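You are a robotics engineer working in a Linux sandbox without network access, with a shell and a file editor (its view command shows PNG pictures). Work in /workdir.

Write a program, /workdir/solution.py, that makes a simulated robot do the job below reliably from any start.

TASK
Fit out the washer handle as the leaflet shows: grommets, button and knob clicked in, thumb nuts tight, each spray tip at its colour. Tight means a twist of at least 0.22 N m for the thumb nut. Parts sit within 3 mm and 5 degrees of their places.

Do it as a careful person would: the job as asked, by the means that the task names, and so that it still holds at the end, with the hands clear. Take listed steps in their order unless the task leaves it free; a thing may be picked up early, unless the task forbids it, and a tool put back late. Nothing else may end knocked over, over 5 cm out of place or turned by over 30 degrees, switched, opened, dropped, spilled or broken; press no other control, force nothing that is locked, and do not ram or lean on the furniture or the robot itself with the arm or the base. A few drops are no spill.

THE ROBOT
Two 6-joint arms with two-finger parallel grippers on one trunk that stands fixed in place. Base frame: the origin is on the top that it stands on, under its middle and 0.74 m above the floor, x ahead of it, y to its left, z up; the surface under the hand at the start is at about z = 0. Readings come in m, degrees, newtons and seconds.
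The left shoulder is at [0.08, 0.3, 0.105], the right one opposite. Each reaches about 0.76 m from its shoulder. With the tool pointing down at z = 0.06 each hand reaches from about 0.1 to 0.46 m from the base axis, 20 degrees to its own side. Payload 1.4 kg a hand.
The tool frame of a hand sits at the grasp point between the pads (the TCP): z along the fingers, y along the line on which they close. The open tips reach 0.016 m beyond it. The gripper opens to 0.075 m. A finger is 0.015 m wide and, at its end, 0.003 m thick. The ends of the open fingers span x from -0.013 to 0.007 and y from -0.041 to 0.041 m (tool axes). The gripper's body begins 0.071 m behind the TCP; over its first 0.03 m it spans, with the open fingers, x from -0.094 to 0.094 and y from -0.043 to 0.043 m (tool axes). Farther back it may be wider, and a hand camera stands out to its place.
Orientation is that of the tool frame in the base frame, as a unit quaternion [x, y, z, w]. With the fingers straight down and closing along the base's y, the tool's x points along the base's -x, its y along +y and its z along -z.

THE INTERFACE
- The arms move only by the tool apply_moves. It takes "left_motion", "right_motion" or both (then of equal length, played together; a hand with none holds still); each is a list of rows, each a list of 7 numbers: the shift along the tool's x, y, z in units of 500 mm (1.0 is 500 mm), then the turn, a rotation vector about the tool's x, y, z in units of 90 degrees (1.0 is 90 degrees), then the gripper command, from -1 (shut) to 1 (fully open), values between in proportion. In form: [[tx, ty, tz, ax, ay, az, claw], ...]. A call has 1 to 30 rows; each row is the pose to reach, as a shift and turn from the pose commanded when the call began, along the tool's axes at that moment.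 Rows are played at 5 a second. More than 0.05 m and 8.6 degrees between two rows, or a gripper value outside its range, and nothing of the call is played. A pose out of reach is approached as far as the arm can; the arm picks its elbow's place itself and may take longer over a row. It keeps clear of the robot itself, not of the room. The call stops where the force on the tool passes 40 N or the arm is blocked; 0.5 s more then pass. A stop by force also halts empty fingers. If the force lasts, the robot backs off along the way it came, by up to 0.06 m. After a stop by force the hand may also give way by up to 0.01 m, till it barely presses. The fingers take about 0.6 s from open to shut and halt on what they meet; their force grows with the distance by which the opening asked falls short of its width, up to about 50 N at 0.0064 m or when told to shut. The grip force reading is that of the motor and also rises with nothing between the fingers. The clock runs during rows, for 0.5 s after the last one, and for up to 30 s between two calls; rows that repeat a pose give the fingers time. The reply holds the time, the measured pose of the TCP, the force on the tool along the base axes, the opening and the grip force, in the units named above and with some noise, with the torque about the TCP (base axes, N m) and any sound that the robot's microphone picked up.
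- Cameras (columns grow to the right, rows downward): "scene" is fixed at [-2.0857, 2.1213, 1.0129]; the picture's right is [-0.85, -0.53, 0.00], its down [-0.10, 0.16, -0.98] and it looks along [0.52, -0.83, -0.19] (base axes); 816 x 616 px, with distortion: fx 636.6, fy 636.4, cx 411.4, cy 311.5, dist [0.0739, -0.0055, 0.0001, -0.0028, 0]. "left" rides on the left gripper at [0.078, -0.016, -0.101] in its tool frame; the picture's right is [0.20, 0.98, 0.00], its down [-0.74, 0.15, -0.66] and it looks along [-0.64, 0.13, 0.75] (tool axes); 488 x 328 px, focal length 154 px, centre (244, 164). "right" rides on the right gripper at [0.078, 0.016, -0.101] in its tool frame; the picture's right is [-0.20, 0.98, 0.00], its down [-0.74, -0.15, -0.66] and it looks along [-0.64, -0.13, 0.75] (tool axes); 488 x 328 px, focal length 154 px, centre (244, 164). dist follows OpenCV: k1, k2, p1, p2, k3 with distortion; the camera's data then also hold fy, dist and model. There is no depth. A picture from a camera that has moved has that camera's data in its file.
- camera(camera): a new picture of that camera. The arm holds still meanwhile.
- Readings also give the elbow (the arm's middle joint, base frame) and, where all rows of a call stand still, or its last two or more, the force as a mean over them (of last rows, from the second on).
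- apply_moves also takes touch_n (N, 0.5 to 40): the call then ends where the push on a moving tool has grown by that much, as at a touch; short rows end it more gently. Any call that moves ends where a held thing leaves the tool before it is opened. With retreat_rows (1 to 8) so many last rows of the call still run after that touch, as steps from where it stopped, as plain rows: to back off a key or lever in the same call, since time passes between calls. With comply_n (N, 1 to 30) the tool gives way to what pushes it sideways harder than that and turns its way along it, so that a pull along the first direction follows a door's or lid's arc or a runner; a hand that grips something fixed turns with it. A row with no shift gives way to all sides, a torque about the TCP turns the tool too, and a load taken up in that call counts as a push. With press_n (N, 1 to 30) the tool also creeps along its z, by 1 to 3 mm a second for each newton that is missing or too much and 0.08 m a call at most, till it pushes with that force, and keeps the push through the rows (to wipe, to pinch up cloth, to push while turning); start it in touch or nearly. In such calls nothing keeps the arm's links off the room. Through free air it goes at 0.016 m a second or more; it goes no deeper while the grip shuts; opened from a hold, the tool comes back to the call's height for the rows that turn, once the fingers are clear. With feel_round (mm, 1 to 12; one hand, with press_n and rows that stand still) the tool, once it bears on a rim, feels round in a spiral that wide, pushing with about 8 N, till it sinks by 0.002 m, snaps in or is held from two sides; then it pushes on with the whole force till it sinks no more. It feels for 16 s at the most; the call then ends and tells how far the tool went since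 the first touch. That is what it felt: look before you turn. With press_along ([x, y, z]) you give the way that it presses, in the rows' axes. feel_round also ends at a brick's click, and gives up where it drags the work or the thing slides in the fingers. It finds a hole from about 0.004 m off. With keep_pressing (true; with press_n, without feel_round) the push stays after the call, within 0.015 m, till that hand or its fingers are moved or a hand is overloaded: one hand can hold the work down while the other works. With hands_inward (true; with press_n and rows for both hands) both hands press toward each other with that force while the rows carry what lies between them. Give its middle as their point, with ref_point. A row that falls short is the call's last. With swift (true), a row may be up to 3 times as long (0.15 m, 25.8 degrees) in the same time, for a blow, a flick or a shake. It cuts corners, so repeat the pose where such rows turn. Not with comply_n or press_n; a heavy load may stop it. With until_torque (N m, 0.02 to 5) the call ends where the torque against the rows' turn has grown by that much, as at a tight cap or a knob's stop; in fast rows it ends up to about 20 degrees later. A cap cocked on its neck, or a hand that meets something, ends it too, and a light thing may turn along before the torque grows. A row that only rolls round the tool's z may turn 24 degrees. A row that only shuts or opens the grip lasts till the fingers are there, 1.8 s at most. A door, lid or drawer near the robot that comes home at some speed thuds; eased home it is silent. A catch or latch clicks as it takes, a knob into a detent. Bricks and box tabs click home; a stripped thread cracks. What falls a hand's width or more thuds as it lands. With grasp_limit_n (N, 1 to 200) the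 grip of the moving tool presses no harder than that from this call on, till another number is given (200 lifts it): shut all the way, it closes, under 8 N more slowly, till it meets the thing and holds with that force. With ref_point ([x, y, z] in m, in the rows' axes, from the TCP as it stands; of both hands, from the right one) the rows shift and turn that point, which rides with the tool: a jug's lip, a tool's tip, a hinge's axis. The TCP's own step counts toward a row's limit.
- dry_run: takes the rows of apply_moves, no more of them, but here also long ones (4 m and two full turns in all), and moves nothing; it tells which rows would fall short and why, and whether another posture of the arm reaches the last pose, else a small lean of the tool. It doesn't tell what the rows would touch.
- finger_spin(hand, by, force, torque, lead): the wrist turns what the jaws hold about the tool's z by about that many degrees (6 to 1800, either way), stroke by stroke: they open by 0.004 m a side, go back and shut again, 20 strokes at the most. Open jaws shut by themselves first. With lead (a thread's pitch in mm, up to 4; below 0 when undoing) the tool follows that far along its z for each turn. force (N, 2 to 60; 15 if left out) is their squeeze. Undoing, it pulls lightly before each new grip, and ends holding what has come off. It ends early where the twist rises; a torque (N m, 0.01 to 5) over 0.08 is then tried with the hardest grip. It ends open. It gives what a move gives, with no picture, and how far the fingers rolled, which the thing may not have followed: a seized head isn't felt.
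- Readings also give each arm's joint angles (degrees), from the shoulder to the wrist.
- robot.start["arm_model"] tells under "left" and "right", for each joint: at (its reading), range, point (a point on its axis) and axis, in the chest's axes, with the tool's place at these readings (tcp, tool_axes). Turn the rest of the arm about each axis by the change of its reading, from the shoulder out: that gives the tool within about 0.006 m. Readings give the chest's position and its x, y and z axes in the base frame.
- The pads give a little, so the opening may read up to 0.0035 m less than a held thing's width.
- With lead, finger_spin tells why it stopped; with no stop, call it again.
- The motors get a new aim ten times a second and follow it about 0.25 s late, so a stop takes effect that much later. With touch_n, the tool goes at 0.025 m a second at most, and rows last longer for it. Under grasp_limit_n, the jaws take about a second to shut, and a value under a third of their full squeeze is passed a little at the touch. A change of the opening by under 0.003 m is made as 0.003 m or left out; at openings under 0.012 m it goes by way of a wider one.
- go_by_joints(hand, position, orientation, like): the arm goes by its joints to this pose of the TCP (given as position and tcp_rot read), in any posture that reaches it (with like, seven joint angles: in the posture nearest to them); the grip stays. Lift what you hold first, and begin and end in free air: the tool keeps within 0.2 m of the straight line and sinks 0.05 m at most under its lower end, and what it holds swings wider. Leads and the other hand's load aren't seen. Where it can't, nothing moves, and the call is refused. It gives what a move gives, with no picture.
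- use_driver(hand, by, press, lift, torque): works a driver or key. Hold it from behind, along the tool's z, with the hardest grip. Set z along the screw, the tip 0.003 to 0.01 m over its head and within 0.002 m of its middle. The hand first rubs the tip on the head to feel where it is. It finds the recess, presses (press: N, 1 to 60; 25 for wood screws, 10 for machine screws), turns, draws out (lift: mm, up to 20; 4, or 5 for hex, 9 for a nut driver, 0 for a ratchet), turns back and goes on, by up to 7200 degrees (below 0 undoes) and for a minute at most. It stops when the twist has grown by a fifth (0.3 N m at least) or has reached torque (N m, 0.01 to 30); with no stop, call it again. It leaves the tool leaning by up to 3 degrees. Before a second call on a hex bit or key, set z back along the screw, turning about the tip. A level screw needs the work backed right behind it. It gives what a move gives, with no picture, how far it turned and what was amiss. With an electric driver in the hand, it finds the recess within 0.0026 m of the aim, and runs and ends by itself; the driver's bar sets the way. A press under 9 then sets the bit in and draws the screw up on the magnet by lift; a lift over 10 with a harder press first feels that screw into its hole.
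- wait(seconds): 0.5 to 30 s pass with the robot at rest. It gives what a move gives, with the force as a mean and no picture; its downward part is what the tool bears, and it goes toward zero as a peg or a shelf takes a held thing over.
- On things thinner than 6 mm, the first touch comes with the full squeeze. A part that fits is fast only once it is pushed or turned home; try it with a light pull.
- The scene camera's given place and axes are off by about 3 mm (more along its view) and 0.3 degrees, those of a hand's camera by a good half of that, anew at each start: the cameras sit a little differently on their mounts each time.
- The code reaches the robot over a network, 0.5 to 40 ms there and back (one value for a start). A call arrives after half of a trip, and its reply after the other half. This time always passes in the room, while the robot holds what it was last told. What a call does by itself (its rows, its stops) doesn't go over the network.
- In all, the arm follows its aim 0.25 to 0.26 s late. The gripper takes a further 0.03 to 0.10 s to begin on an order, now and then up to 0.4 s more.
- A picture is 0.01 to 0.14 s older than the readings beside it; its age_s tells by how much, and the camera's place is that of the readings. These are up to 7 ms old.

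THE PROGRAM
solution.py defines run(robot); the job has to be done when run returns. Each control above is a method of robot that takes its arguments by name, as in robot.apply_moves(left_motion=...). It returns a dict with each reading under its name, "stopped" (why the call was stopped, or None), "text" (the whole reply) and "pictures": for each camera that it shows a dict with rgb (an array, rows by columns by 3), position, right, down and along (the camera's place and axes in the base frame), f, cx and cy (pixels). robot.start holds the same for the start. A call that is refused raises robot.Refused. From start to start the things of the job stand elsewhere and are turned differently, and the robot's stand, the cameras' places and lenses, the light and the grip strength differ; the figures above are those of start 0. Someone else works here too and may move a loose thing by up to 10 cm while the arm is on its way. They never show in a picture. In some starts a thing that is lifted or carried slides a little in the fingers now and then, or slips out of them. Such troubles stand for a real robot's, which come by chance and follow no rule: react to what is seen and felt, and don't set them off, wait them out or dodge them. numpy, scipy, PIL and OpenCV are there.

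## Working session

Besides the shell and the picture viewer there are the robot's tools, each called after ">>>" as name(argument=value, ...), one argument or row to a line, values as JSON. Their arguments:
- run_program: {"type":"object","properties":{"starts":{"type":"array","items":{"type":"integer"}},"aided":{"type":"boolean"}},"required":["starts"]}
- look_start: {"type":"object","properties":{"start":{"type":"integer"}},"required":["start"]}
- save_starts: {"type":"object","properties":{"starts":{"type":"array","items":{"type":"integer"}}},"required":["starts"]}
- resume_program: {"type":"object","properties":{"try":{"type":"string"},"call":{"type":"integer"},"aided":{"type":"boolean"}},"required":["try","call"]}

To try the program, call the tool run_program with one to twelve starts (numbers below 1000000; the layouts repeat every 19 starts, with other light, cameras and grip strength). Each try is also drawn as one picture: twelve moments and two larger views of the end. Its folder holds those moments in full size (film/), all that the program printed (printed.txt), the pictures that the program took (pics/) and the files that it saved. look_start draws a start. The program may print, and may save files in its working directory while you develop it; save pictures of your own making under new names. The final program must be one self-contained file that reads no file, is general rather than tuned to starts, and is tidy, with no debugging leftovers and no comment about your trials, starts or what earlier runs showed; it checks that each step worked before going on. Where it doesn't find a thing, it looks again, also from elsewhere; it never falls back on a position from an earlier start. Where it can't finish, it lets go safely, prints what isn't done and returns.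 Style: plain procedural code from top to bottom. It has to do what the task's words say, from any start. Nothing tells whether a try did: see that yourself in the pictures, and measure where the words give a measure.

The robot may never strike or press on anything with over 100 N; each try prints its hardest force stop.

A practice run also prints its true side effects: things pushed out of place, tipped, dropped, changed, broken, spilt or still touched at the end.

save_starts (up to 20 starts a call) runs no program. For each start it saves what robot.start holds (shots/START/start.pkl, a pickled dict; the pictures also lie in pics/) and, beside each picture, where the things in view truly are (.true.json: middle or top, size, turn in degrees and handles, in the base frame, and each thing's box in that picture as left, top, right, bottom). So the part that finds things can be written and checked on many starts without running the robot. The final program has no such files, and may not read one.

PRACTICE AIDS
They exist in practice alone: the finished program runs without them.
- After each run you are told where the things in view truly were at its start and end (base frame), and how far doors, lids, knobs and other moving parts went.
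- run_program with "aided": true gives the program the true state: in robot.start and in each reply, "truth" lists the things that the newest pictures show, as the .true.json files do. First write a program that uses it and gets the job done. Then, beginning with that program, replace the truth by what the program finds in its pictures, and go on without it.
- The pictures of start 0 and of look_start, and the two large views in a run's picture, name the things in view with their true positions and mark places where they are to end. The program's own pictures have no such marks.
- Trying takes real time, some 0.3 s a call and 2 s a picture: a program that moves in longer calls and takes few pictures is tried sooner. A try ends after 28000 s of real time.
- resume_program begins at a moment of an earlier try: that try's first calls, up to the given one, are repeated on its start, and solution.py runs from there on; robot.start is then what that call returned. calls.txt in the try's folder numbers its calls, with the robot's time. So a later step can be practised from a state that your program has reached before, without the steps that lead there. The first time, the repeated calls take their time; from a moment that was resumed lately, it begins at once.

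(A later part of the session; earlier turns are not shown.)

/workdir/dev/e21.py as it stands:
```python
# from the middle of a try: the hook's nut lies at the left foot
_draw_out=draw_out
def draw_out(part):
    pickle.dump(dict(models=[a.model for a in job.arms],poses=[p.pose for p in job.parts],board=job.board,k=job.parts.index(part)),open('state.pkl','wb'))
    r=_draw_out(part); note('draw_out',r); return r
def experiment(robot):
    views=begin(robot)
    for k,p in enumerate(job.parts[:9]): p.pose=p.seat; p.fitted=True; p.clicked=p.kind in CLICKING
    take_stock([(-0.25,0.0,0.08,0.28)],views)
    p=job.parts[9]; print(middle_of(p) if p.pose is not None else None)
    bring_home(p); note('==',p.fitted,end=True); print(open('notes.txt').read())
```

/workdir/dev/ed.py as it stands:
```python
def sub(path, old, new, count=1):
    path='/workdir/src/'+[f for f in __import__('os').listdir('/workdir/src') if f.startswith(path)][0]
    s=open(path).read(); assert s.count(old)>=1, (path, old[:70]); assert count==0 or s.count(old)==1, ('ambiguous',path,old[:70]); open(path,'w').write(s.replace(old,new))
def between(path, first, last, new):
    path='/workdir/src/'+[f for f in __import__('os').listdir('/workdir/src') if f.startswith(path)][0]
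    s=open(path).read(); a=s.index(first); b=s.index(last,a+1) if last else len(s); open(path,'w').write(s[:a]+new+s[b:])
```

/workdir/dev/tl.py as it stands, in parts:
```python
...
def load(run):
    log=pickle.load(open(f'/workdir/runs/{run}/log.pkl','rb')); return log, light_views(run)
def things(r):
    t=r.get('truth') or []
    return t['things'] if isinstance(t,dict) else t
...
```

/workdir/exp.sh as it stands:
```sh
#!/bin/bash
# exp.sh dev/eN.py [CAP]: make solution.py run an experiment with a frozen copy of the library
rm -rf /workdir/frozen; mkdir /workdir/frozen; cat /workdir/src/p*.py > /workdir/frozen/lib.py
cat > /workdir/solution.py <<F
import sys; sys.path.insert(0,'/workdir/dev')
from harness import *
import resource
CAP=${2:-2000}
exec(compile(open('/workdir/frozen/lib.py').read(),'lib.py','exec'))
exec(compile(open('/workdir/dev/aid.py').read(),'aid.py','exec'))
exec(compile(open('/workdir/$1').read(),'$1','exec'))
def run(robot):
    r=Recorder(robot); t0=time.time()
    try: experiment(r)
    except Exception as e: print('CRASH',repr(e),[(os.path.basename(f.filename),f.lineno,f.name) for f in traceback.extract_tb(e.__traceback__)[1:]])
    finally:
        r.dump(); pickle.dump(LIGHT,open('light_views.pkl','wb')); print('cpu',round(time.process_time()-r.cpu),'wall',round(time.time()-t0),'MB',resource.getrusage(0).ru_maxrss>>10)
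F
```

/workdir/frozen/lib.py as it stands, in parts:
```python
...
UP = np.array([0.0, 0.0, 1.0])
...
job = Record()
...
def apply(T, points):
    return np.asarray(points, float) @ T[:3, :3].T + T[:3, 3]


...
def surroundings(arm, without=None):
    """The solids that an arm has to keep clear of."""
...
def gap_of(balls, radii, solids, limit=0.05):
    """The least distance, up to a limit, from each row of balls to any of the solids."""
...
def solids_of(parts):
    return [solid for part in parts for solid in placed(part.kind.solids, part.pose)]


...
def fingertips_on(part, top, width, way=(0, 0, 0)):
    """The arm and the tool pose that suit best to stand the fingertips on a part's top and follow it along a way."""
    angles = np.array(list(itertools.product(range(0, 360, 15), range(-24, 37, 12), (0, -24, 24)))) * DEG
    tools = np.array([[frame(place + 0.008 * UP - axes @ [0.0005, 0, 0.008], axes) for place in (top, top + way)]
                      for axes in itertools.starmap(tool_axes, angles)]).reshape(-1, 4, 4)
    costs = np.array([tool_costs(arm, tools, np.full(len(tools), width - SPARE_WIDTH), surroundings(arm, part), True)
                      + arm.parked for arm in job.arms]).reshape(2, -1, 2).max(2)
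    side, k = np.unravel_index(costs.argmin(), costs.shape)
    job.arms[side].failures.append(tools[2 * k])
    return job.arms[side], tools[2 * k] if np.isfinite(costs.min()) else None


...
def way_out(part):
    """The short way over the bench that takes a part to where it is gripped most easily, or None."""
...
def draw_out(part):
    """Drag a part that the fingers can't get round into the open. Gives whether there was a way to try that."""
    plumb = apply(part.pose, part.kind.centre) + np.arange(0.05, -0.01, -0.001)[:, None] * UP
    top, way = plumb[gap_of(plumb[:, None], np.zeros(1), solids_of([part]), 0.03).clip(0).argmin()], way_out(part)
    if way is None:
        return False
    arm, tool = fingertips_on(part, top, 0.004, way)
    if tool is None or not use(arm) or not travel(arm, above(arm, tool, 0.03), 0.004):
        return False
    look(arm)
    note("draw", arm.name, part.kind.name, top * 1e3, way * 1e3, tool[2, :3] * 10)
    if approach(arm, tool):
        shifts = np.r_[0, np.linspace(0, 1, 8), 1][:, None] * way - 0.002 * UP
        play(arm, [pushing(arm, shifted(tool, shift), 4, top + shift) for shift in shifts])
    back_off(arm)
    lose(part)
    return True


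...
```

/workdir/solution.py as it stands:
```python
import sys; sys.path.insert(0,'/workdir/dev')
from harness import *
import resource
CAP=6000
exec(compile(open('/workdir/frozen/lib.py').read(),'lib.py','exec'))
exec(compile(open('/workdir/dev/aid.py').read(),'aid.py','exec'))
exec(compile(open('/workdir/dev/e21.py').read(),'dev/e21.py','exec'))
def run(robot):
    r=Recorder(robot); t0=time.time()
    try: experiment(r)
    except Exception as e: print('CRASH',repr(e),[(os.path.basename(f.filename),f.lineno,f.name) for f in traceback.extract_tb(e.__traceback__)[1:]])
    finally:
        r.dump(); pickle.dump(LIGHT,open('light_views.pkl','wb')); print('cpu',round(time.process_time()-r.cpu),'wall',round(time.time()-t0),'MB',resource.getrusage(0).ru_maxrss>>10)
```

```bash
cd /workdir; sed -n 1,124p src/p4_parts.py; cat dev/ed.py
```

```text
# ---------------------------------------------------------------- the parts' shapes

PAINTS = TIP_COLOURS + ["orange", "lime", "black", "grey", "brass", "steel", "hole", "other"]
RED, YELLOW, GREEN, WHITE, BLUE, ORANGE, LIME, BLACK, GREY, BRASS, STEEL, HOLE, OTHER = range(len(PAINTS))


def faced(edges, left, right, paints, sharp):
    """Edges with the normals and paints of the faces to their left and right, and whether they show as creases."""
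    columns = [np.broadcast_to(column, (len(edges), np.shape(column)[-1])) for column in (left, right, paints, [sharp])]
    return np.hstack([edges] + columns)


def lathe(profile, lobes=0.0, sides=36):
    """The edges of a turned body. The profile runs from bottom to top as (radius, height, paint above) in mm."""
    angles = np.arange(sides) * 2 * np.pi / sides
    rings = []
    for radius, height, _ in profile:
        radius = radius - lobes * (radius > 12) * (1 - np.cos(6 * angles)) / 2
        rings.append(np.c_[radius * np.cos(angles), radius * np.sin(angles), height + 0 * angles] / 1000)
    normals = [unit(cross(np.roll(a + b, -1, 0) - a - b, np.roll(b - a, -1, 0) + b - a) * 1e6)
               for a, b in zip(rings, rings[1:])]
    edges = []
    for k, (a, b) in enumerate(zip(rings, rings[1:])):
        paint = profile[k][2]
        for share in segment([0, 0, 0], [1, 0, 0], 0.0022 / norm(b - a)[0])[:, 0]:
            if abs(b - a)[0, 2] > 0.0012:
                edges.append(faced(np.c_[a + share * (b - a), unit(b - a)], np.roll(normals[k], 1, 0), normals[k],
                                   [paint, paint], 0))
        if k:
            chord = np.roll(a, -1, 0) - a
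            ring = faced(np.c_[a + chord / 2, unit(chord)], normals[k], normals[k - 1], [paint, profile[k - 1][2]],
                         paint != profile[k - 1][2])
            edges.append(ring[::max(1, int(0.0022 / norm(chord).mean()))])
    return np.vstack(edges)


def block_edges(blocks):
    """The edges of a body made of boxes, without those where two boxes join flush."""
    edges = []
    for n, block in enumerate(blocks):
        for k, i, j in itertools.product(range(3), (-1, 1), (-1, 1)):
            along, left, right = np.eye(3)[k], i * np.eye(3)[(k + 1) % 3], j * np.eye(3)[(k + 2) % 3]
            along, half = along * i * j, (block.high - block.low) / 2
            middle = block.low + half + (left + right) * half
            row = segment(middle - along * (half - 0.001), middle + along * (half - 0.001), 0.0035)
            outside = [row[:, :3] + 0.0005 * (a - b) for a, b in ((left, right), (right, left))]
            free = np.all([distance_to(other, points) > 0 for other in blocks for points in outside], 0)
            edges.append(faced(row[free], left, right, [block.paint] * 2, n < 2))
    return np.vstack(edges)


def make_kind(name, solids, edges, skin, turns):
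    """A kind of part. Turns tells how often it repeats round its axis; zero for a round one."""
    volumes = [np.prod(solid.high - solid.low) for solid in solids]
    centre = np.average([(solid.low + solid.high) / 2 for solid in solids], 0, volumes)
    faces, rests = ConvexHull(skin).equations, [UP]
    for face in faces:
        foot = centre - (face[:3] @ centre + face[3]) * face[:3]
        up = -face[:3] if turns == 1 else np.array([norm(face[:2]), 0, -face[2]])
        if (faces[:, :3] @ foot + faces[:, 3]).max() < 1e-6 and max(rest @ up for rest in rests) < np.cos(9 * DEG):
            rests.append(up)
    low, high = skin.min(0), skin.max(0)
    middle = (low + high) / 2 * ([1, 1, 1] if turns == 1 else UP)
    return Record(name=name, solids=solids, edges=edges, skin=skin, turns=turns, rests=rests, centre=centre,
                  middle=middle, height=high[2], radius=norm(skin - middle).max(), paint=solids[np.argmax(volumes)].paint)


def turned_kind(name, profile, lobes=0.0):
    steps = [(a, b) for a, b in zip(profile, profile[1:]) if b[1] - a[1] > 0.9]
    solids = [drum((a[0] + b[0] - lobes * (a[0] > 12)) / 2000, a[1] / 1000, b[1] / 1000, a[2]) for a, b in steps]
    skin = np.vstack([circle(0, 0, z / 1000, r / 1000, r * 5.2e-4)[:, :3] for r, z, paint in profile
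                      if r > 2.9 and paint != HOLE])
    return make_kind(name, solids, lathe(profile, lobes), skin, 6 if lobes else 0)


def bracket_kind(name, paint, blocks):
    """A plate with two holes, the one for the stud at its origin, and blocks (in mm) on its far end."""
    blocks = [box(*np.array(block) / 1000, paint) for block in [(-18, 64, -16, 16, 0, 7.8)] + blocks]
    edges = [block_edges(blocks)]
    for x in (0, PIN_X - STUD_X):
        edges.append(faced(circle(x, 0, blocks[0].high[2], 0.0035, 0.0018), UP, UP, [HOLE, paint], 1))
        edges.append(faced(circle(x, 0, 0, 0.0035, 0.0018), -UP, -UP, [paint, HOLE], 1))
    corners = [corner for block in blocks for corner in itertools.product(*zip(block.low, block.high))]
    return make_kind(name, blocks, np.vstack(edges), np.vstack([corners, edges[0][::5, :3]]), 1)


TIPS = [turned_kind(TIP_COLOURS[paint] + " spray tip", [
    (0, 0, BRASS), (4.6, 0, BRASS), (5.5, 1.5, BRASS), (5.5, 16, paint), (10.2, 16, paint), (10.3, 29, paint),
    (8.8, 34, paint), (2.8, 34, STEEL), (0, 34, STEEL)]) for paint in range(5)]
CLEANER = turned_kind("tip cleaner", [(0, 0, STEEL), (3, 0, STEEL), (3, 17.7, ORANGE), (7.4, 17.7, ORANGE),
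                                      (7.4, 38, ORANGE), (5, 42, ORANGE), (0, 42, ORANGE)])
GROMMET = turned_kind("grommet", [(0, 0, HOLE), (6, 0, BLACK), (9.3, 0, BLACK), (9.4, 7.8, BLACK), (13.5, 7.8, BLACK),
                                  (13.5, 15, BLACK), (6, 15, HOLE), (0, 15, HOLE)])
NUT = turned_kind("thumb nut", [(0, 0, HOLE), (3, 0, BLACK), (9.9, 0, BLACK), (9.9, 6, BLACK), (15.8, 6, BLACK),
                                (17, 7.5, BLACK), (17, 15.4, BLACK), (14.3, 18, BLACK), (0, 18, BLACK)], 2.7)
BUTTON = turned_kind("stop button", [(0, 0, BLACK), (9.8, 0, BLACK), (9.8, 10, BLACK), (13.4, 10, BLACK), (13.4, 18, BLACK),
                                     (10.8, 18, RED), (10.8, 21.5, RED), (5, 23.3, RED), (0, 23.3, RED)])
KNOB = turned_kind("soap knob", [(0, 0, HOLE), (3.3, 0, BLUE), (15, 0, BLUE), (14.9, 16, BLUE), (12.9, 18, BLUE),
                                 (0, 18, BLUE)])
HOOK = bracket_kind("hose hook", LIME, [(54.3, 64, -15.8, 15.8, 7.8, 55), (64, 84, -15.8, 15.8, 48, 55)])
HOLDER = bracket_kind("gun holder", GREY, [(52.2, 64, -21.5, 21.5, 7.8, 19), (53, 63, -21.3, -13.5, 19, 51.3),
                                           (53, 63, 13.5, 21.3, 19, 51.3)])


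def outline(view, kind, pose, covers=()):
    """A part's edges as a camera would see them, with the paints to their left and right."""
    eye = apply(inverse(pose), view.pose[:3, 3])
    rays = unit(eye - kind.edges[:, :3])
    facing = np.sum(kind.edges[:, 6:12].reshape(-1, 2, 3) * rays[:, None], -1)
    front = facing > 0
    keep = (front[:, 0] != front[:, 1]) | ((facing > 0.22).all(1) & (kind.edges[:, 14] > 0))
    edges, front, rays = kind.edges[keep], front[keep], rays[keep]
    beside = edges[:, :3] + unit(cross(rays, edges[:, 3:6])) * np.where(front[:, :1], -0.0007, 0.0007)
    nearest, behind = np.full(len(edges), np.inf), np.full(len(edges), OTHER)
    for solid in kind.solids:
        enter, leave = ray_spans(solid, beside, -rays, 0.0003)
        first = (leave > enter) & (enter < nearest)
        nearest, behind = np.where(first, enter, nearest), np.where(first, solid.paint, behind)
    paints = np.where(front, edges[:, 12:14], behind[:, None]).astype(int)
    points = apply(pose, edges[:, :3])
    keep = (nearest > -0.004) & ((paints[:, 0] != paints[:, 1]) | (edges[:, 14] > 0))
    keep &= norm(cross(rays, edges[:, 3:6])) > 0.3
    keep[keep] = ~hidden(points[keep], view.pose[:3, 3], covers, 0.0006)
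    return edges[keep, :6], paints[keep]
def sub(path, old, new, count=1):
    path='/workdir/src/'+[f for f in __import__('os').listdir('/workdir/src') if f.startswith(path)][0]
    s=open(path).read(); assert s.count(old)>=1, (path, old[:70]); assert count==0 or s.count(old)==1, ('ambiguous',path,old[:70]); open(path,'w').write(s.replace(old,new))
def between(path, first, last, new):
    path='/workdir/src/'+[f for f in __import__('os').listdir('/workdir/src') if f.startswith(path)][0]
    s=open(path).read(); a=s.index(first); b=s.index(last,a+1) if last else len(s); open(path,'w').write(s[:a]+new+s[b:])
```

```bash
cd /workdir; sed -n 1,55p src/p3_start.py; sed -n 150,357p src/p3_start.py
```

```text
# ---------------------------------------------------------------- the hand's shape and the room round it

# A finger from its tip up: height in the tool frame, its far edge and its thickness.
FINGER = np.array([(0.016, -0.006, 0.003), (0.011, -0.011, 0.0036), (0.004, -0.017, 0.0048), (-0.004, -0.022, 0.006),
                   (-0.013, -0.028, 0.0075), (-0.026, -0.042, 0.013), (-0.04, -0.06, 0.019), (-0.05, -0.098, 0.024),
                   (-0.07, -0.098, 0.024)])
FINGER_NEAR, FINGER_END = 0.0075, 0.016
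FINGER_OUTLINES = [(-1, [(0.0075, 0.0129, -0.0287), (0.0075, 0.0072, -0.0138), (0.0075, 0.0036, 0.0112)]),
                   (-1, [(0.0075, 0.0030, 0.0127), (0.0075, 0.0007, 0.0131)]),
                   (-1, [(0.0031, 0, 0.0154), (-0.0103, 0, 0.0115), (-0.0163, 0, 0.0046), (-0.0246, 0, -0.0121)]),
                   (1, [(-0.0178, 0, 0.0022), (-0.0064, 0, 0.0141), (0.0009, 0, 0.0165)]),
                   (1, [(0.0075, -0.0008, 0.0126), (0.0075, 0.0018, 0.0138)]),
                   (1, [(0.0075, 0.0033, 0.0109), (0.0075, 0.0059, -0.0112), (0.0075, 0.0101, -0.0232)])]
# The room that the robot itself keeps free round an arm's foot, from the middle of that foot.
ARM_FOOT = box(-0.04, 0.04, -0.106, 0.106, -0.1, 0.063)


def finger_edges(side, width):
    edges = []
    for sign, outline in FINGER_OUTLINES:
        points = ((np.array(outline) + [-0.0002, width / 2, -0.0005]) * [1, sign * side, 1])[::-side]
        edges += [segment(a, b, 0.003 if len(outline) > 2 else 0.0007) for a, b in zip(points, points[1:])]
    return with_contrast(np.vstack(edges), (-1, -1, -1))


def free_of_hand(arm, width):
    """Which pixels of the hand's camera look past the hand."""
    camera = Record(pose=camera_mount(arm), f=job.focal, centre=(np.array(job.picture_size[::-1]) - 1) / 2)
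    pieces = [list(itertools.product((-0.094, 0.008), (-0.05, 0.05), (-0.066, -0.1))),
              list(itertools.product((-0.075, -0.012), (-0.034, 0.034), (-0.1, -0.13))),
              list(itertools.product((-0.098, 0.008), (-0.025, 0.025), (-0.056, -0.07)))]
    for sign, k in itertools.product((-1, 1), range(len(FINGER) - 1)):
        pieces.append([(x, sign * (width / 2 + y), z) for z, far, thick in FINGER[k:k + 2]
                       for x in (far, FINGER_NEAR) for y in (0, thick)])
    hand = np.zeros(job.picture_size, np.uint8)
    for piece in pieces:
        cv2.fillConvexPoly(hand, cv2.convexHull(np.rint(project(camera, np.array(piece))[0]).astype(np.int32)), 1)
    hand[:1] = hand[-1:] = hand[:, :1] = hand[:, -1:] = 1
    return cv2.dilate(hand, np.ones((5, 5), np.uint8)) == 0


@functools.lru_cache(64)
def hand_balls(side, width):
    """Balls (x, y, z, radius) that cover the hand, in the tool frame."""
    balls = []
    for sign, (z, far, thick) in itertools.product((-1, 1), FINGER):
        for x in np.linspace(far, FINGER_NEAR, 2 + int((FINGER_NEAR - far) / (0.006 + thick))):
            balls += [(x, sign * (width / 2 + y), z, 0) for y in (0, thick)]
    balls += [(x, y, -0.078, 0.016) for x in (-0.08, -0.044, -0.008) for y in (-0.03, 0, 0.03)]
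    balls += [(x + 0.0042 * s, (0.0206 * s - y) * side, z, 0.003) for s in (-1, 1)
              for x, y, z in ((0.0943, 0.0193, -0.0865), (0.1097, 0.0224, -0.1045))]
    balls += [(-0.044, 0, z, 0.036) for z in (-0.11, -0.14, -0.17, -0.2)]
    return np.array(balls + [(0.088, -0.018 * side, -0.11, 0.018), (0.04, -0.01 * side, -0.115, 0.01)])




def lifting(arm, q, rise):
    """Joint angles that lift the hand: straight up, or slanting outward where the arm itself is in the way."""
    heights = [h for h in (0.008, 0.018, 0.032, 0.055, 0.085, 0.12) if h < rise - 0.005] + [rise]
    paths = [[raised(q, h, -slant * h) for h in heights] for slant in (0, 0.4, 0.8, 1.4)]
    return max(paths, key=lambda path: min(own_room(arm, np.array(path), hand_balls(arm.side, 0.04))[0].min(), 0.005))


def above(arm, tool, rise):
    """The pose over a tool pose, or the one back along the fingers where the arm itself is in the way."""
    poses = np.array([shifted(tool, rise * UP), shifted(tool, rise * tool[:3, 2] / min(tool[2, 2], -0.7))])
    gaps = own_room(arm, np.nan_to_num(rough_joints(arm, poses)), hand_balls(arm.side, 0.04))[0]
    return poses[np.argmax(np.minimum(gaps, 0.005))]


def travel(arm, goal, width=None, margin=0.02):
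    """Go to a pose over whatever stands in the way: straight up, across and straight down."""
    end = joints_for(arm, goal)
    if joint_room(end) < -2 * DEG:
        return False
    if arm.calls > 50:
        anchor(arm)
    end, solids, best = np.clip(end, JOINT_LOW, JOINT_HIGH), surroundings(arm), (-1.0, None)
    heights = [tool_pose(arm)[2, 3], goal[2, 3]]
    widest = arm.width if width is None else max(width, arm.width)
    for draw, height in itertools.product((0, 0.08), (0.0, 0.07, 0.09, 0.11, 0.13, 0.15, 0.18, 0.22)):
        up = [arm.q] + lifting(arm, arm.q, max(height - heights[0], 0))
        down = lifting(arm, end, max(height - heights[1], 0))[::-1] + [end]
        middle = raised((up[-1] + down[0]) / 2, 0, draw)
        across = [up[-1]] + joint_line(arm, up[-1], middle) + joint_line(arm, middle, down[0])
        gap = room(arm, poses_of(arm, across), widest, solids, load_of(arm)).min()
        if gap > best[0] + 0.002:
            best = gap, up[1:], across[1:] + down[1:]
        if gap >= margin:
            break
    if best[0] < min(0.004, room(arm, poses_of(arm, [arm.q, end]), widest, solids).min() - 0.002):
        return False
    aims, count = with_friction(arm, best[1] + best[2]), len(best[1])
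    if width is not None and count > 1:
        return play(arm, aims[:count]) and play(arm, aims[count:] + aims[-1:], width)
    return play(arm, aims + aims[-1:], width)


def park(arm):
    """Draw an arm back over its own side, where it is in nobody's way."""
    if not arm.parked:
        arm.parked = travel(arm, base_frame(arm.model) @ frame([0.24, 0.5 * arm.side, 0.17],
                                                               tool_axes(25 * DEG * arm.side, 12 * DEG)))


def use(arm):
    """Make way for an arm. Gives whether the other one is out of its way."""
    other = job.right if arm is job.left else job.left
    park(other)
    arm.parked = False
    return other.parked


# ---------------------------------------------------------------- choosing where to look from


def view_poses(arm, targets, count, ranges):
    """Random reachable tool poses from which the camera has one of the targets in sight."""
    random, base = job.random, base_frame(arm.model)
    aims = targets[random.integers(len(targets), size=count)]
    bearing = aims - apply(base, [0.06, 0.3 * arm.side, 0])
    bearing = np.arctan2(bearing[:, 1], bearing[:, 0])
    angles = np.c_[bearing, random.uniform([-25, -20, -110], [25, 40, 110], (count, 3)) * DEG]
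    axes = (Rotation.from_euler("ZY", angles[:, [0, 2]] * [1, -1]) * Rotation.from_euler("XZ", angles[:, [1, 3]] * [0.6, 1]))
    poses = np.tile(np.eye(4), (count, 1, 1))
    poses[:, :3, :3] = axes.as_matrix() @ FINGERS_DOWN
    rays = unit(np.c_[random.uniform([-0.9, -0.8], [0.9, -0.1], (count, 2)), np.ones(count)])
    sights = apply(arm.mount, rays * random.uniform(*ranges, (count, 1)))
    poses[:, :3, 3] = aims - np.einsum("nij,nj->ni", poses[:, :3, :3], sights)
    return poses[joint_room(rough_joints(arm, poses)) > 4 * DEG]


def sharpness(cameras, free, targets):
    """Pixels per millimetre with which each camera sees each target; zero where it doesn't."""
    local = np.einsum("nji,ntj->nti", cameras[:, :3, :3], targets - cameras[:, None, :3, 3])
    depth = np.maximum(local[..., 2], 1e-3)
    pixels = local[..., :2] / depth[..., None] * job.focal + np.array(job.picture_size[::-1]) / 2
    roomy = Record(free=cv2.erode(free.astype(np.uint8), np.ones((25, 25), np.uint8)) > 0)
    return in_sight(roomy, pixels, depth) * job.focal / 1000 / np.sqrt(depth * norm(local))


def best_view(arms, targets, merit, ranges=(0.15, 0.3), count=1200):
    """The arm and the tool pose whose view of the targets has the most merit."""
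    best = (0.0, None, None)
    for arm in arms:
        poses = view_poses(arm, targets, count, ranges)
        cameras = poses @ arm.mount
        quality = sharpness(cameras, free_of_hand(arm, arm.width), targets)
        solids, order = surroundings(arm), np.argsort(-merit(arm, poses, quality))
        for k in range(0, len(order), 40):
            batch = order[k:k + 40]
            clear = batch[room(arm, poses[batch], OPEN_WIDTH, solids, load_of(arm)) > 0.022][:8]
            for n in clear:
                quality[n, hidden(targets, cameras[n, :3, 3], FIXTURE)] = 0
            if len(clear):
                values = merit(arm, poses[clear], quality[clear]) * (1.0 if not arm.parked else 0.85)
                if values.max() > best[0]:
                    best = values.max(), arm, poses[clear[values.argmax()]]
                break
    return best


def look_from(arm, pose):
    return look(arm) if pose is not None and use(arm) and travel(arm, pose) else None


# ---------------------------------------------------------------- getting ready


def go_unsighted(arm, position, axes):
    """Move high over the bench by the readings alone."""
    q = solve_joints(arm.side, frame(position, axes))
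    if joint_room(q) > 0:
        play(arm, [raised(arm.q, max(0.15 - chain(arm.side, arm.q)[2][2, 3], 0)), q, q], 0.0)


def find_bearings(arm):
    """Find the panel with this arm's camera and calibrate the arm on it. Gives the views."""
    labels = np.array([[LABEL_X, y, PANEL_Z] for _, y in TIP_HOLES] + [[-0.09, y, PANEL_Z] for y in (-0.15, 0, 0.15)])
    other = job.right if arm is job.left else job.left
    for attempt in range(6):
        if other.sightings:
            arm.mean[:5] = arm.model[:5] = other.model[:5]
            _, _, pose = best_view([arm], labels, lambda a, poses, seen: np.minimum(seen, 0.7).sum(1), (0.22, 0.35))
            if pose is None or not use(arm) or not travel(arm, pose, 0.0):
                continue
        else:
            x, y, heading = [(0.28, 0.15, -15), (0.24, 0.25, -10), (0.24, 0.05, -25)][attempt % 3]
            go_unsighted(arm, [x - 0.04 * (attempt // 3), y * arm.side, 0.15], tool_axes(heading * DEG * arm.side, 3 * DEG))
        views = [find_panel(arm)]
        if views[0]:
            break
    else:
        return []
    set_grip(arm, OPEN_WIDTH)

    def novelty(arm, poses, seen):
        apart = norm(rough_joints(arm, poses)[:, None] - np.array([sighting[0] for sighting in arm.sightings])).min(1)
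        return np.minimum(seen, 0.9).sum(1) * np.minimum(apart / (0.5 + 0.25 * len(arm.sightings)), 1)

    for _ in range(4):
        _, _, pose = best_view([arm], labels, novelty)
        view = look_from(arm, pose)
        if view:
            sight_fingers(view)
            views.append(view)
    recalibrate(arm, views)
    return views


def begin(robot):
    """Clear the view and calibrate both arms. Gives their views, or none if the handle was not found."""
    picture = robot.start["pictures"]["left"]
    job.robot, job.random, job.focal = robot, np.random.default_rng(0), picture["f"]
    job.picture_size, job.parts = picture["rgb"].shape[:2], make_parts()
    job.unexplored, job.board, job.shaken = [box(-0.3, 0.3, -0.6, 0.6, 0, 0.095)], np.eye(4), False
    job.left, job.right = job.arms = make_arm("left", 1), make_arm("right", -1)
    take_readings(robot.start)
    for arm in job.arms:
        arm.aim = arm.q
        go_unsighted(arm, [0.24, 0.5 * arm.side, 0.17], tool_axes(25 * DEG * arm.side, 12 * DEG))
    job.right.parked = True
    left = find_bearings(job.left)
    right = find_bearings(job.right) if left else []
    return left + right if right else []


def survey(spots, need=1.3):
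    """Look until every spot has been seen well enough. Gives the views."""
    lack, views = np.full(len(spots), need), []
    for _ in range(14):
        wanted = lack > 0.25
        if not wanted.any():
            break
        gain, arm, pose = best_view(job.arms, spots[wanted], lambda arm, poses, seen: np.minimum(
            np.minimum(seen, 0.8) * (seen > 0.42), lack[wanted]).sum(1), (0.2, 0.32))
        if gain < 0.012 * len(spots):
            break
        view = look_from(arm, pose)
        if view:
            if arm.width > 0.07 and len(arm.finger_sightings) < 8:
                sight_fingers(view)
            seen = sharpness(view.pose[None], view.free, spots)[0] * ~hidden(spots, view.pose[:3, 3], FIXTURE)
            lack -= np.minimum(seen, 0.8) * (seen > 0.42)
            views.append(view)
    return views


def spots_in(xs, ys):
    """A grid of places just over the bench, the board and the panel."""
    spots = np.array([(x, y, 0.0) for x in np.arange(*xs, 0.03) for y in np.arange(*ys, 0.03)])
    spots[:, 2] = floor_under(spots) + 0.01
    return spots[gap_of(spots[:, None], np.zeros(1), BACKDROP) > 0]


def floor_under(points):
    """The height of the bench or the fixture under each point."""
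    height = np.zeros(points.shape[:-1])
    for solid in FIXTURE:
        over = np.all((points[..., :2] > solid.low[:2]) & (points[..., :2] < solid.high[:2]), -1)
        height = np.where(over, np.maximum(height, solid.high[2]), height)
    return height
```

```bash
cd /workdir/dev; python - <<'E'
from ed import *
between('p7','def draw_out(part):','    arm, tool = fingertips_on(part, top, 0.004, way)','''def crest(part, shift):
    """The point of a part's top that lies by a shift from over its centre."""
    plumb = apply(part.pose, part.kind.centre) + shift + np.arange(0.05, -0.01, -0.001)[:, None] * UP
    return plumb[gap_of(plumb[:, None], np.zeros(1), solids_of([part]), 0.03).clip(0).argmin()]


def draw_out(part):
    """Drag a part that the fingers can't get round into the open. Gives whether there was a way to try that."""
    way = way_out(part)
    if way is None:
        return False
    top = max((crest(part, share * way) for share in (0.15, 0)), key=lambda point: point[2].round(4))
''')
sub('p7','surroundings(arm, part), True)\n                      + arm.parked for arm in job.arms]).reshape(2, -1, 2)','surroundings(arm, part), not any(way))\n                      + arm.parked for arm in job.arms]).reshape(2, -1, 2)')
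E
cd ..; grep -n "def fingertips_on" -A12 src/p7*; ./exp.sh dev/e21.py 6000
```

```text
415:def fingertips_on(part, top, width, way=(0, 0, 0)):
416-    """The arm and the tool pose that suit best to stand the fingertips on a part's top and follow it along a way."""
417-    angles = np.array(list(itertools.product(range(0, 360, 15), range(-24, 37, 12), (0, -24, 24)))) * DEG
418-    tools = np.array([[frame(place + 0.008 * UP - axes @ [0.0005, 0, 0.008], axes) for place in (top, top + way)]
419-                      for axes in itertools.starmap(tool_axes, angles)]).reshape(-1, 4, 4)
420-    costs = np.array([tool_costs(arm, tools, np.full(len(tools), width - SPARE_WIDTH), surroundings(arm, part), not any(way))
421-                      + arm.parked for arm in job.arms]).reshape(2, -1, 2).max(2)
422-    side, k = np.unravel_index(costs.argmin(), costs.shape)
423-    job.arms[side].failures.append(tools[2 * k])
424-    return job.arms[side], tools[2 * k] if np.isfinite(costs.min()) else None
425-
426-
427-def push_home(part):
```

>>> resume_program(
  try="028_start92",
  call=562,
  aided=true,
)

```text
start 92: the program ran to its end; ended at 1169 s after 147 calls; force stops 0; side effects: none; picture: runs/031_start92/film.png
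truly, at the start (base frame, m): washer handle middle [0.339, 0.09, 0.037], turned -90.0 degrees; spray tip middle [0.316, -0.28, 0.029], turned 70.0 degrees; spray tip middle [0.41, -0.25, 0.033], turned -90.0 degrees; spray tip middle [0.124, -0.25, 0.017], turned 75.0 degrees; spray tip middle [0.36, -0.25, 0.033], turned -90.0 degrees; spray tip middle [0.26, -0.25, 0.033], turned -90.0 degrees; hose hook middle [0.152, 0.487, 0.028], turned 0.0 degrees; gun holder middle [0.383, 0.35, 0.038], turned -90.0 degrees; tip cleaner middle [0.347, -0.215, 0.033], turned -2.0 degrees; grommet middle [0.147, -0.125, 0.008], turned 152.0 degrees; grommet middle [0.278, -0.191, 0.02], turned -149.0 degrees; grommet middle [0.335, -0.17, 0.02], turned -90.0 degrees; grommet middle [0.422, -0.195, 0.02], turned -179.0 degrees; grommet middle [0.473, -0.177, 0.02], turned 138.0 degrees; thumb nut middle [0.29, 0.43, 0.021], turned -90.0 degrees; stop button middle [0.318, 0.495, 0.024], turned 133.0 degrees
truly, at the end (base frame, m): washer handle middle [0.338, 0.09, 0.037], turned -90.0 degrees; spray tip middle [0.316, -0.28, 0.029], turned 70.0 degrees; spray tip middle [0.41, -0.25, 0.033], turned -90.0 degrees; spray tip middle [0.124, -0.25, 0.017], turned 75.0 degrees; spray tip middle [0.36, -0.25, 0.033], turned -90.0 degrees; spray tip middle [0.26, -0.25, 0.033], turned -90.0 degrees; hose hook middle [0.292, 0.235, 0.078], turned -91.0 degrees; gun holder middle [0.278, -0.055, 0.072], turned -91.0 degrees; tip cleaner middle [0.347, -0.215, 0.033], turned -2.0 degrees; grommet middle [0.375, -0.01, 0.047], turned 162.0 degrees; grommet middle [0.375, 0.14, 0.047], turned -113.0 degrees; grommet middle [0.375, 0.19, 0.047], turned -44.0 degrees; grommet middle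 [0.375, 0.04, 0.047], turned -163.0 degrees; grommet middle [0.375, 0.09, 0.047], turned -171.0 degrees; thumb nut middle [0.114, 0.261, 0.009], turned 69.0 degrees; thumb nut middle [0.255, -0.055, 0.069], turned -151.0 degrees
[-0.2004  0.1713  0.0095]
#46 v15 stock 15 missing ['red spray tip', 'yellow spray tip', 'green spray tip', 'white spray tip', 'blue spray tip', 'tip cleaner']
#59 v20 NO PLAN thumb nut UNFIT 43 0.36 wide UNFIT 100 0.45 UNFIT 0 0.00 stock 5 missing ['red spray tip', 'yellow spray tip', 'green spray tip', 'white spray tip', 'blue spray tip', 'tip cleaner']
#66 v21 NO PLAN thumb nut draw left thumb nut [-195.8 173.9 17.8] [30.3 17.5 0.0] [2.1 4.0 -8.9] draw_out True
#78 v25 UNFIT 89 0.40 wide stock 4 missing ['thumb nut', 'red spray tip', 'yellow spray tip', 'green spray tip', 'white spray tip', 'blue spray tip', 'tip cleaner']
#92 v30 wide UNFIT 0 0.00 stock 5 missing ['thumb nut', 'red spray tip', 'yellow spray tip', 'green spray tip', 'white spray tip', 'blue spray tip', 'tip cleaner']
#103 v34 NO PLAN thumb nut stock 4 missing ['red spray tip', 'yellow spray tip', 'green spray tip', 'white spray tip', 'blue spray tip', 'tip cleaner']
#110 v35 NO PLAN thumb nut draw left thumb nut [-198.5 165.0 18.1] [17.5 -30.3 0.0] [2.1 4.0 -8.9] STOP left hand out of reach, approached as far as the arm can: row 1 (row 1: the arm would meet the robot's body; short by 0.01 m and 1.0 degrees) draw_out True
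#125 v40 wide UNFIT 0 0.00 UNFIT 0 0.00 stock 5 missing ['red spray tip', 'yellow spray tip', 'green spray tip', 'white spray tip', 'blue spray tip', 'tip cleaner']
#139 v45 NO PLAN thumb nut UNFIT 26 0.07 UNFIT 27 0.17 UNFIT 53 0.38 stock 5 missing ['thumb nut', 'red spray tip', 'yellow spray tip', 'green spray tip', 'white spray tip', 'blue spray tip', 'tip cleaner']
#148 v49 stock 4 missing ['thumb nut', 'red spray tip', 'yellow spray tip', 'green spray tip', 'white spray tip', 'blue spray tip', 'tip cleaner']
#148 v49 NO PLAN thumb nut draw_out False == False

cpu 145 wall 715 MB 179
```

```bash
cd /workdir; ls runs/031_start92 runs/031_start92/pics | head -40; cat dev/pv.py; sed -n 60,75p runs/031_start92/calls.txt | cut -c1-200; tail -n +620 runs/031_start92/calls.txt | head -20 | cut -c1-200
```

```text
runs/031_start92:
calls.txt
film
film.png
light_views.pkl
log.pkl
notes.txt
pics
printed.txt
solution.py
state.pkl

runs/031_start92/pics:
611_left.json
611_left.png
617_left.json
617_left.png
620_left.json
620_left.png
622_left.json
622_left.png
625_left.json
625_left.png
627_left.json
627_left.png
632_right.json
632_right.png
635_right.json
635_right.png
637_right.json
637_right.png
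639_right.json
639_right.png
642_right.json
642_right.png
645_right.json
645_right.png
647_right.json
647_right.png
650_right.json
from harness import *
import glob,re
def pics(run):
    F=[f for f in glob.glob(f'/workdir/runs/{run}/pics/*t.png')]
    return sorted(F,key=lambda f:(int(os.path.basename(f).split('_')[0]),f))[2:]
if __name__=='__main__':
    ims=[];L=[]
    for a in sys.argv[1:]:
        run,r=a.split(':'); lo,hi=map(int,r.split('-')); F=pics(run)
        for k in range(lo,hi+1):
            im=cv2.imread(F[k])[::-1,::-1]; im=im[40:220,124:364]; im=(255*(im/255)**0.6).astype('u1')
            ims.append(cv2.resize(im,None,fx=1.6,fy=1.6,interpolation=cv2.INTER_CUBIC)); L.append(f'{run[-1]} v{k}')
    mont(ims,'/tmp/m.png',4,labels=L)
60 127.2 s apply_moves
61 127.3 s camera
62 132.0 s apply_moves
63 133.5 s apply_moves
64 133.5 s camera
65 138.3 s apply_moves
66 139.5 s apply_moves
67 139.5 s camera
68 144.1 s apply_moves
69 145.7 s apply_moves
70 145.7 s camera
71 171.1 s apply_moves
72 175.6 s apply_moves
73 177.2 s apply_moves
74 177.2 s camera
75 179.0 s apply_moves
620 864.3 s camera
621 873.9 s apply_moves
622 878.4 s apply_moves
623 881.7 s apply_moves
624 881.8 s camera
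625 883.5 s apply_moves
626 886.1 s apply_moves
627 887.2 s apply_moves
628 891.8 s apply_moves
629 894.4 s apply_moves
630 894.4 s camera
631 899.0 s apply_moves
632 902.2 s apply_moves
633 902.2 s camera
634 906.9 s apply_moves
635 909.2 s apply_moves
636 909.2 s camera
637 913.9 s apply_moves
638 915.8 s apply_moves
639 915.8 s camera
```

View /workdir/runs/031_start92/film.png

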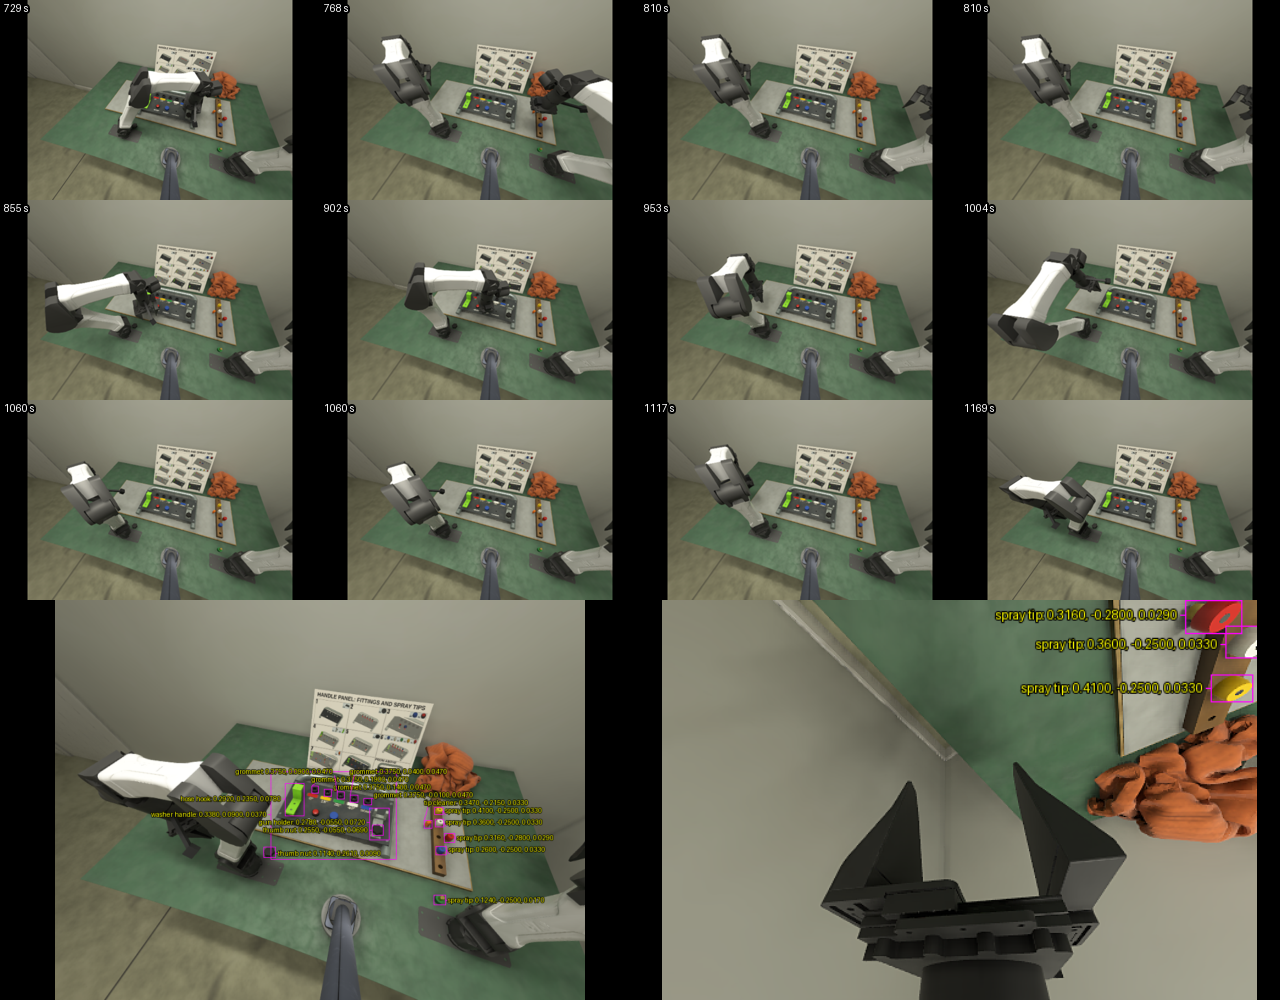

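```bash
cd /workdir/dev; cat > d2.py <<'E'
from tl import *
log,views=load('031_start92')
last=None
for k,(n,kw,r) in enumerate(log):
    for t in things(r):
        if t['name']=='hose hook':
            c=(tuple(np.round(t['centre'],4)),t.get('tilt'))
            if c!=last: print(k,r.get('clock'),c); last=c
for k in list(range(58,68))+list(range(102,112)):
    n,kw,r=log[k]; print(k,n,r.get('clock'),r.get('left_position'),r.get('left_ft_force'),len(kw.get('left_motion',[])))
E
python d2.py; cd ..; ls runs/031_start92/pics | grep png | tr '\n' ' '
```

```text
0 729.0 ((np.float64(0.287), np.float64(0.235), np.float64(0.074)), 0)
64 886.1 ((np.float64(0.289), np.float64(0.235), np.float64(0.074)), 0)
65 887.2 ((np.float64(0.292), np.float64(0.235), np.float64(0.078)), 9)
58 camera None None None 0
59 apply_moves 873.9 [-0.0988, 0.362, 0.121] [0.5, 1.5, -2.3] 5
60 apply_moves 878.4 [0.1881, 0.3305, 0.1151] [-2.6, 0.1, -2.1] 20
61 apply_moves 881.7 [0.1167, 0.2344, 0.0576] [1.7, -2.9, 0.8] 14
62 camera None None None 0
63 apply_moves 883.5 [0.1124, 0.2508, 0.0313] [0.7, -2.9, 3.9] 6
64 apply_moves 886.1 [0.1311, 0.2667, 0.027] [-10.7, -2.6, 6.9] 10
65 apply_moves 887.2 [0.1334, 0.2652, 0.068] [0.0, -0.3, -2.2] 3
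66 apply_moves 891.8 [0.086, 0.4898, 0.1267] [-0.9, -3.9, -1.5] 20
67 apply_moves 894.4 [0.0005, 0.4871, 0.0549] [-1.5, -0.1, 1.6] 10
102 camera None None None 0
103 apply_moves 1029.3 [0.3066, 0.4487, 0.1061] [0.6, -0.2, -2.4] 3
104 apply_moves 1033.8 [0.1165, 0.225, 0.0779] [3.1, -2.1, 0.0] 20
105 apply_moves 1035.0 [0.1138, 0.2278, 0.0593] [2.4, -2.1, 0.0] 3
106 camera None None None 0
107 apply_moves 1035.7 [0.1133, 0.2293, 0.0562] [1.6, -2.0, 0.5] 6
108 go_by_joints None None None 0
109 apply_moves 1037.1 [0.1225, 0.2104, 0.0953] [-1.0, 2.8, -1.3] 4
110 apply_moves 1040.7 [-0.0288, 0.1378, 0.167] [-0.8, -1.4, 2.8] 15
111 camera None None None 0
611_left.png 617_left.png 620_left.png 622_left.png 625_left.png 627_left.png 632_right.png 635_right.png 637_right.png 639_right.png 642_right.png 645_right.png 647_right.png 650_right.png 652_right.png 658_left.png 661_left.png 663_left.png 665_left.png 669_left.png 672_left.png 676_left.png 682_left.png 686_left.png 689_left.png 692_left.png 694_left.png 697_left.png 700_left.png 704_left.png 707_left.png 710_left.png 713_left.png 717_left.png 719_left.png 723_left.png 728_left.png 731_left.png 734_left.png 738_left.png 742_left.png 745_left.png 747_left.png 750_left.png 754_left.png 757_left.png 759_left.png 761_left.png 764_left.png 766_left.png 
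```

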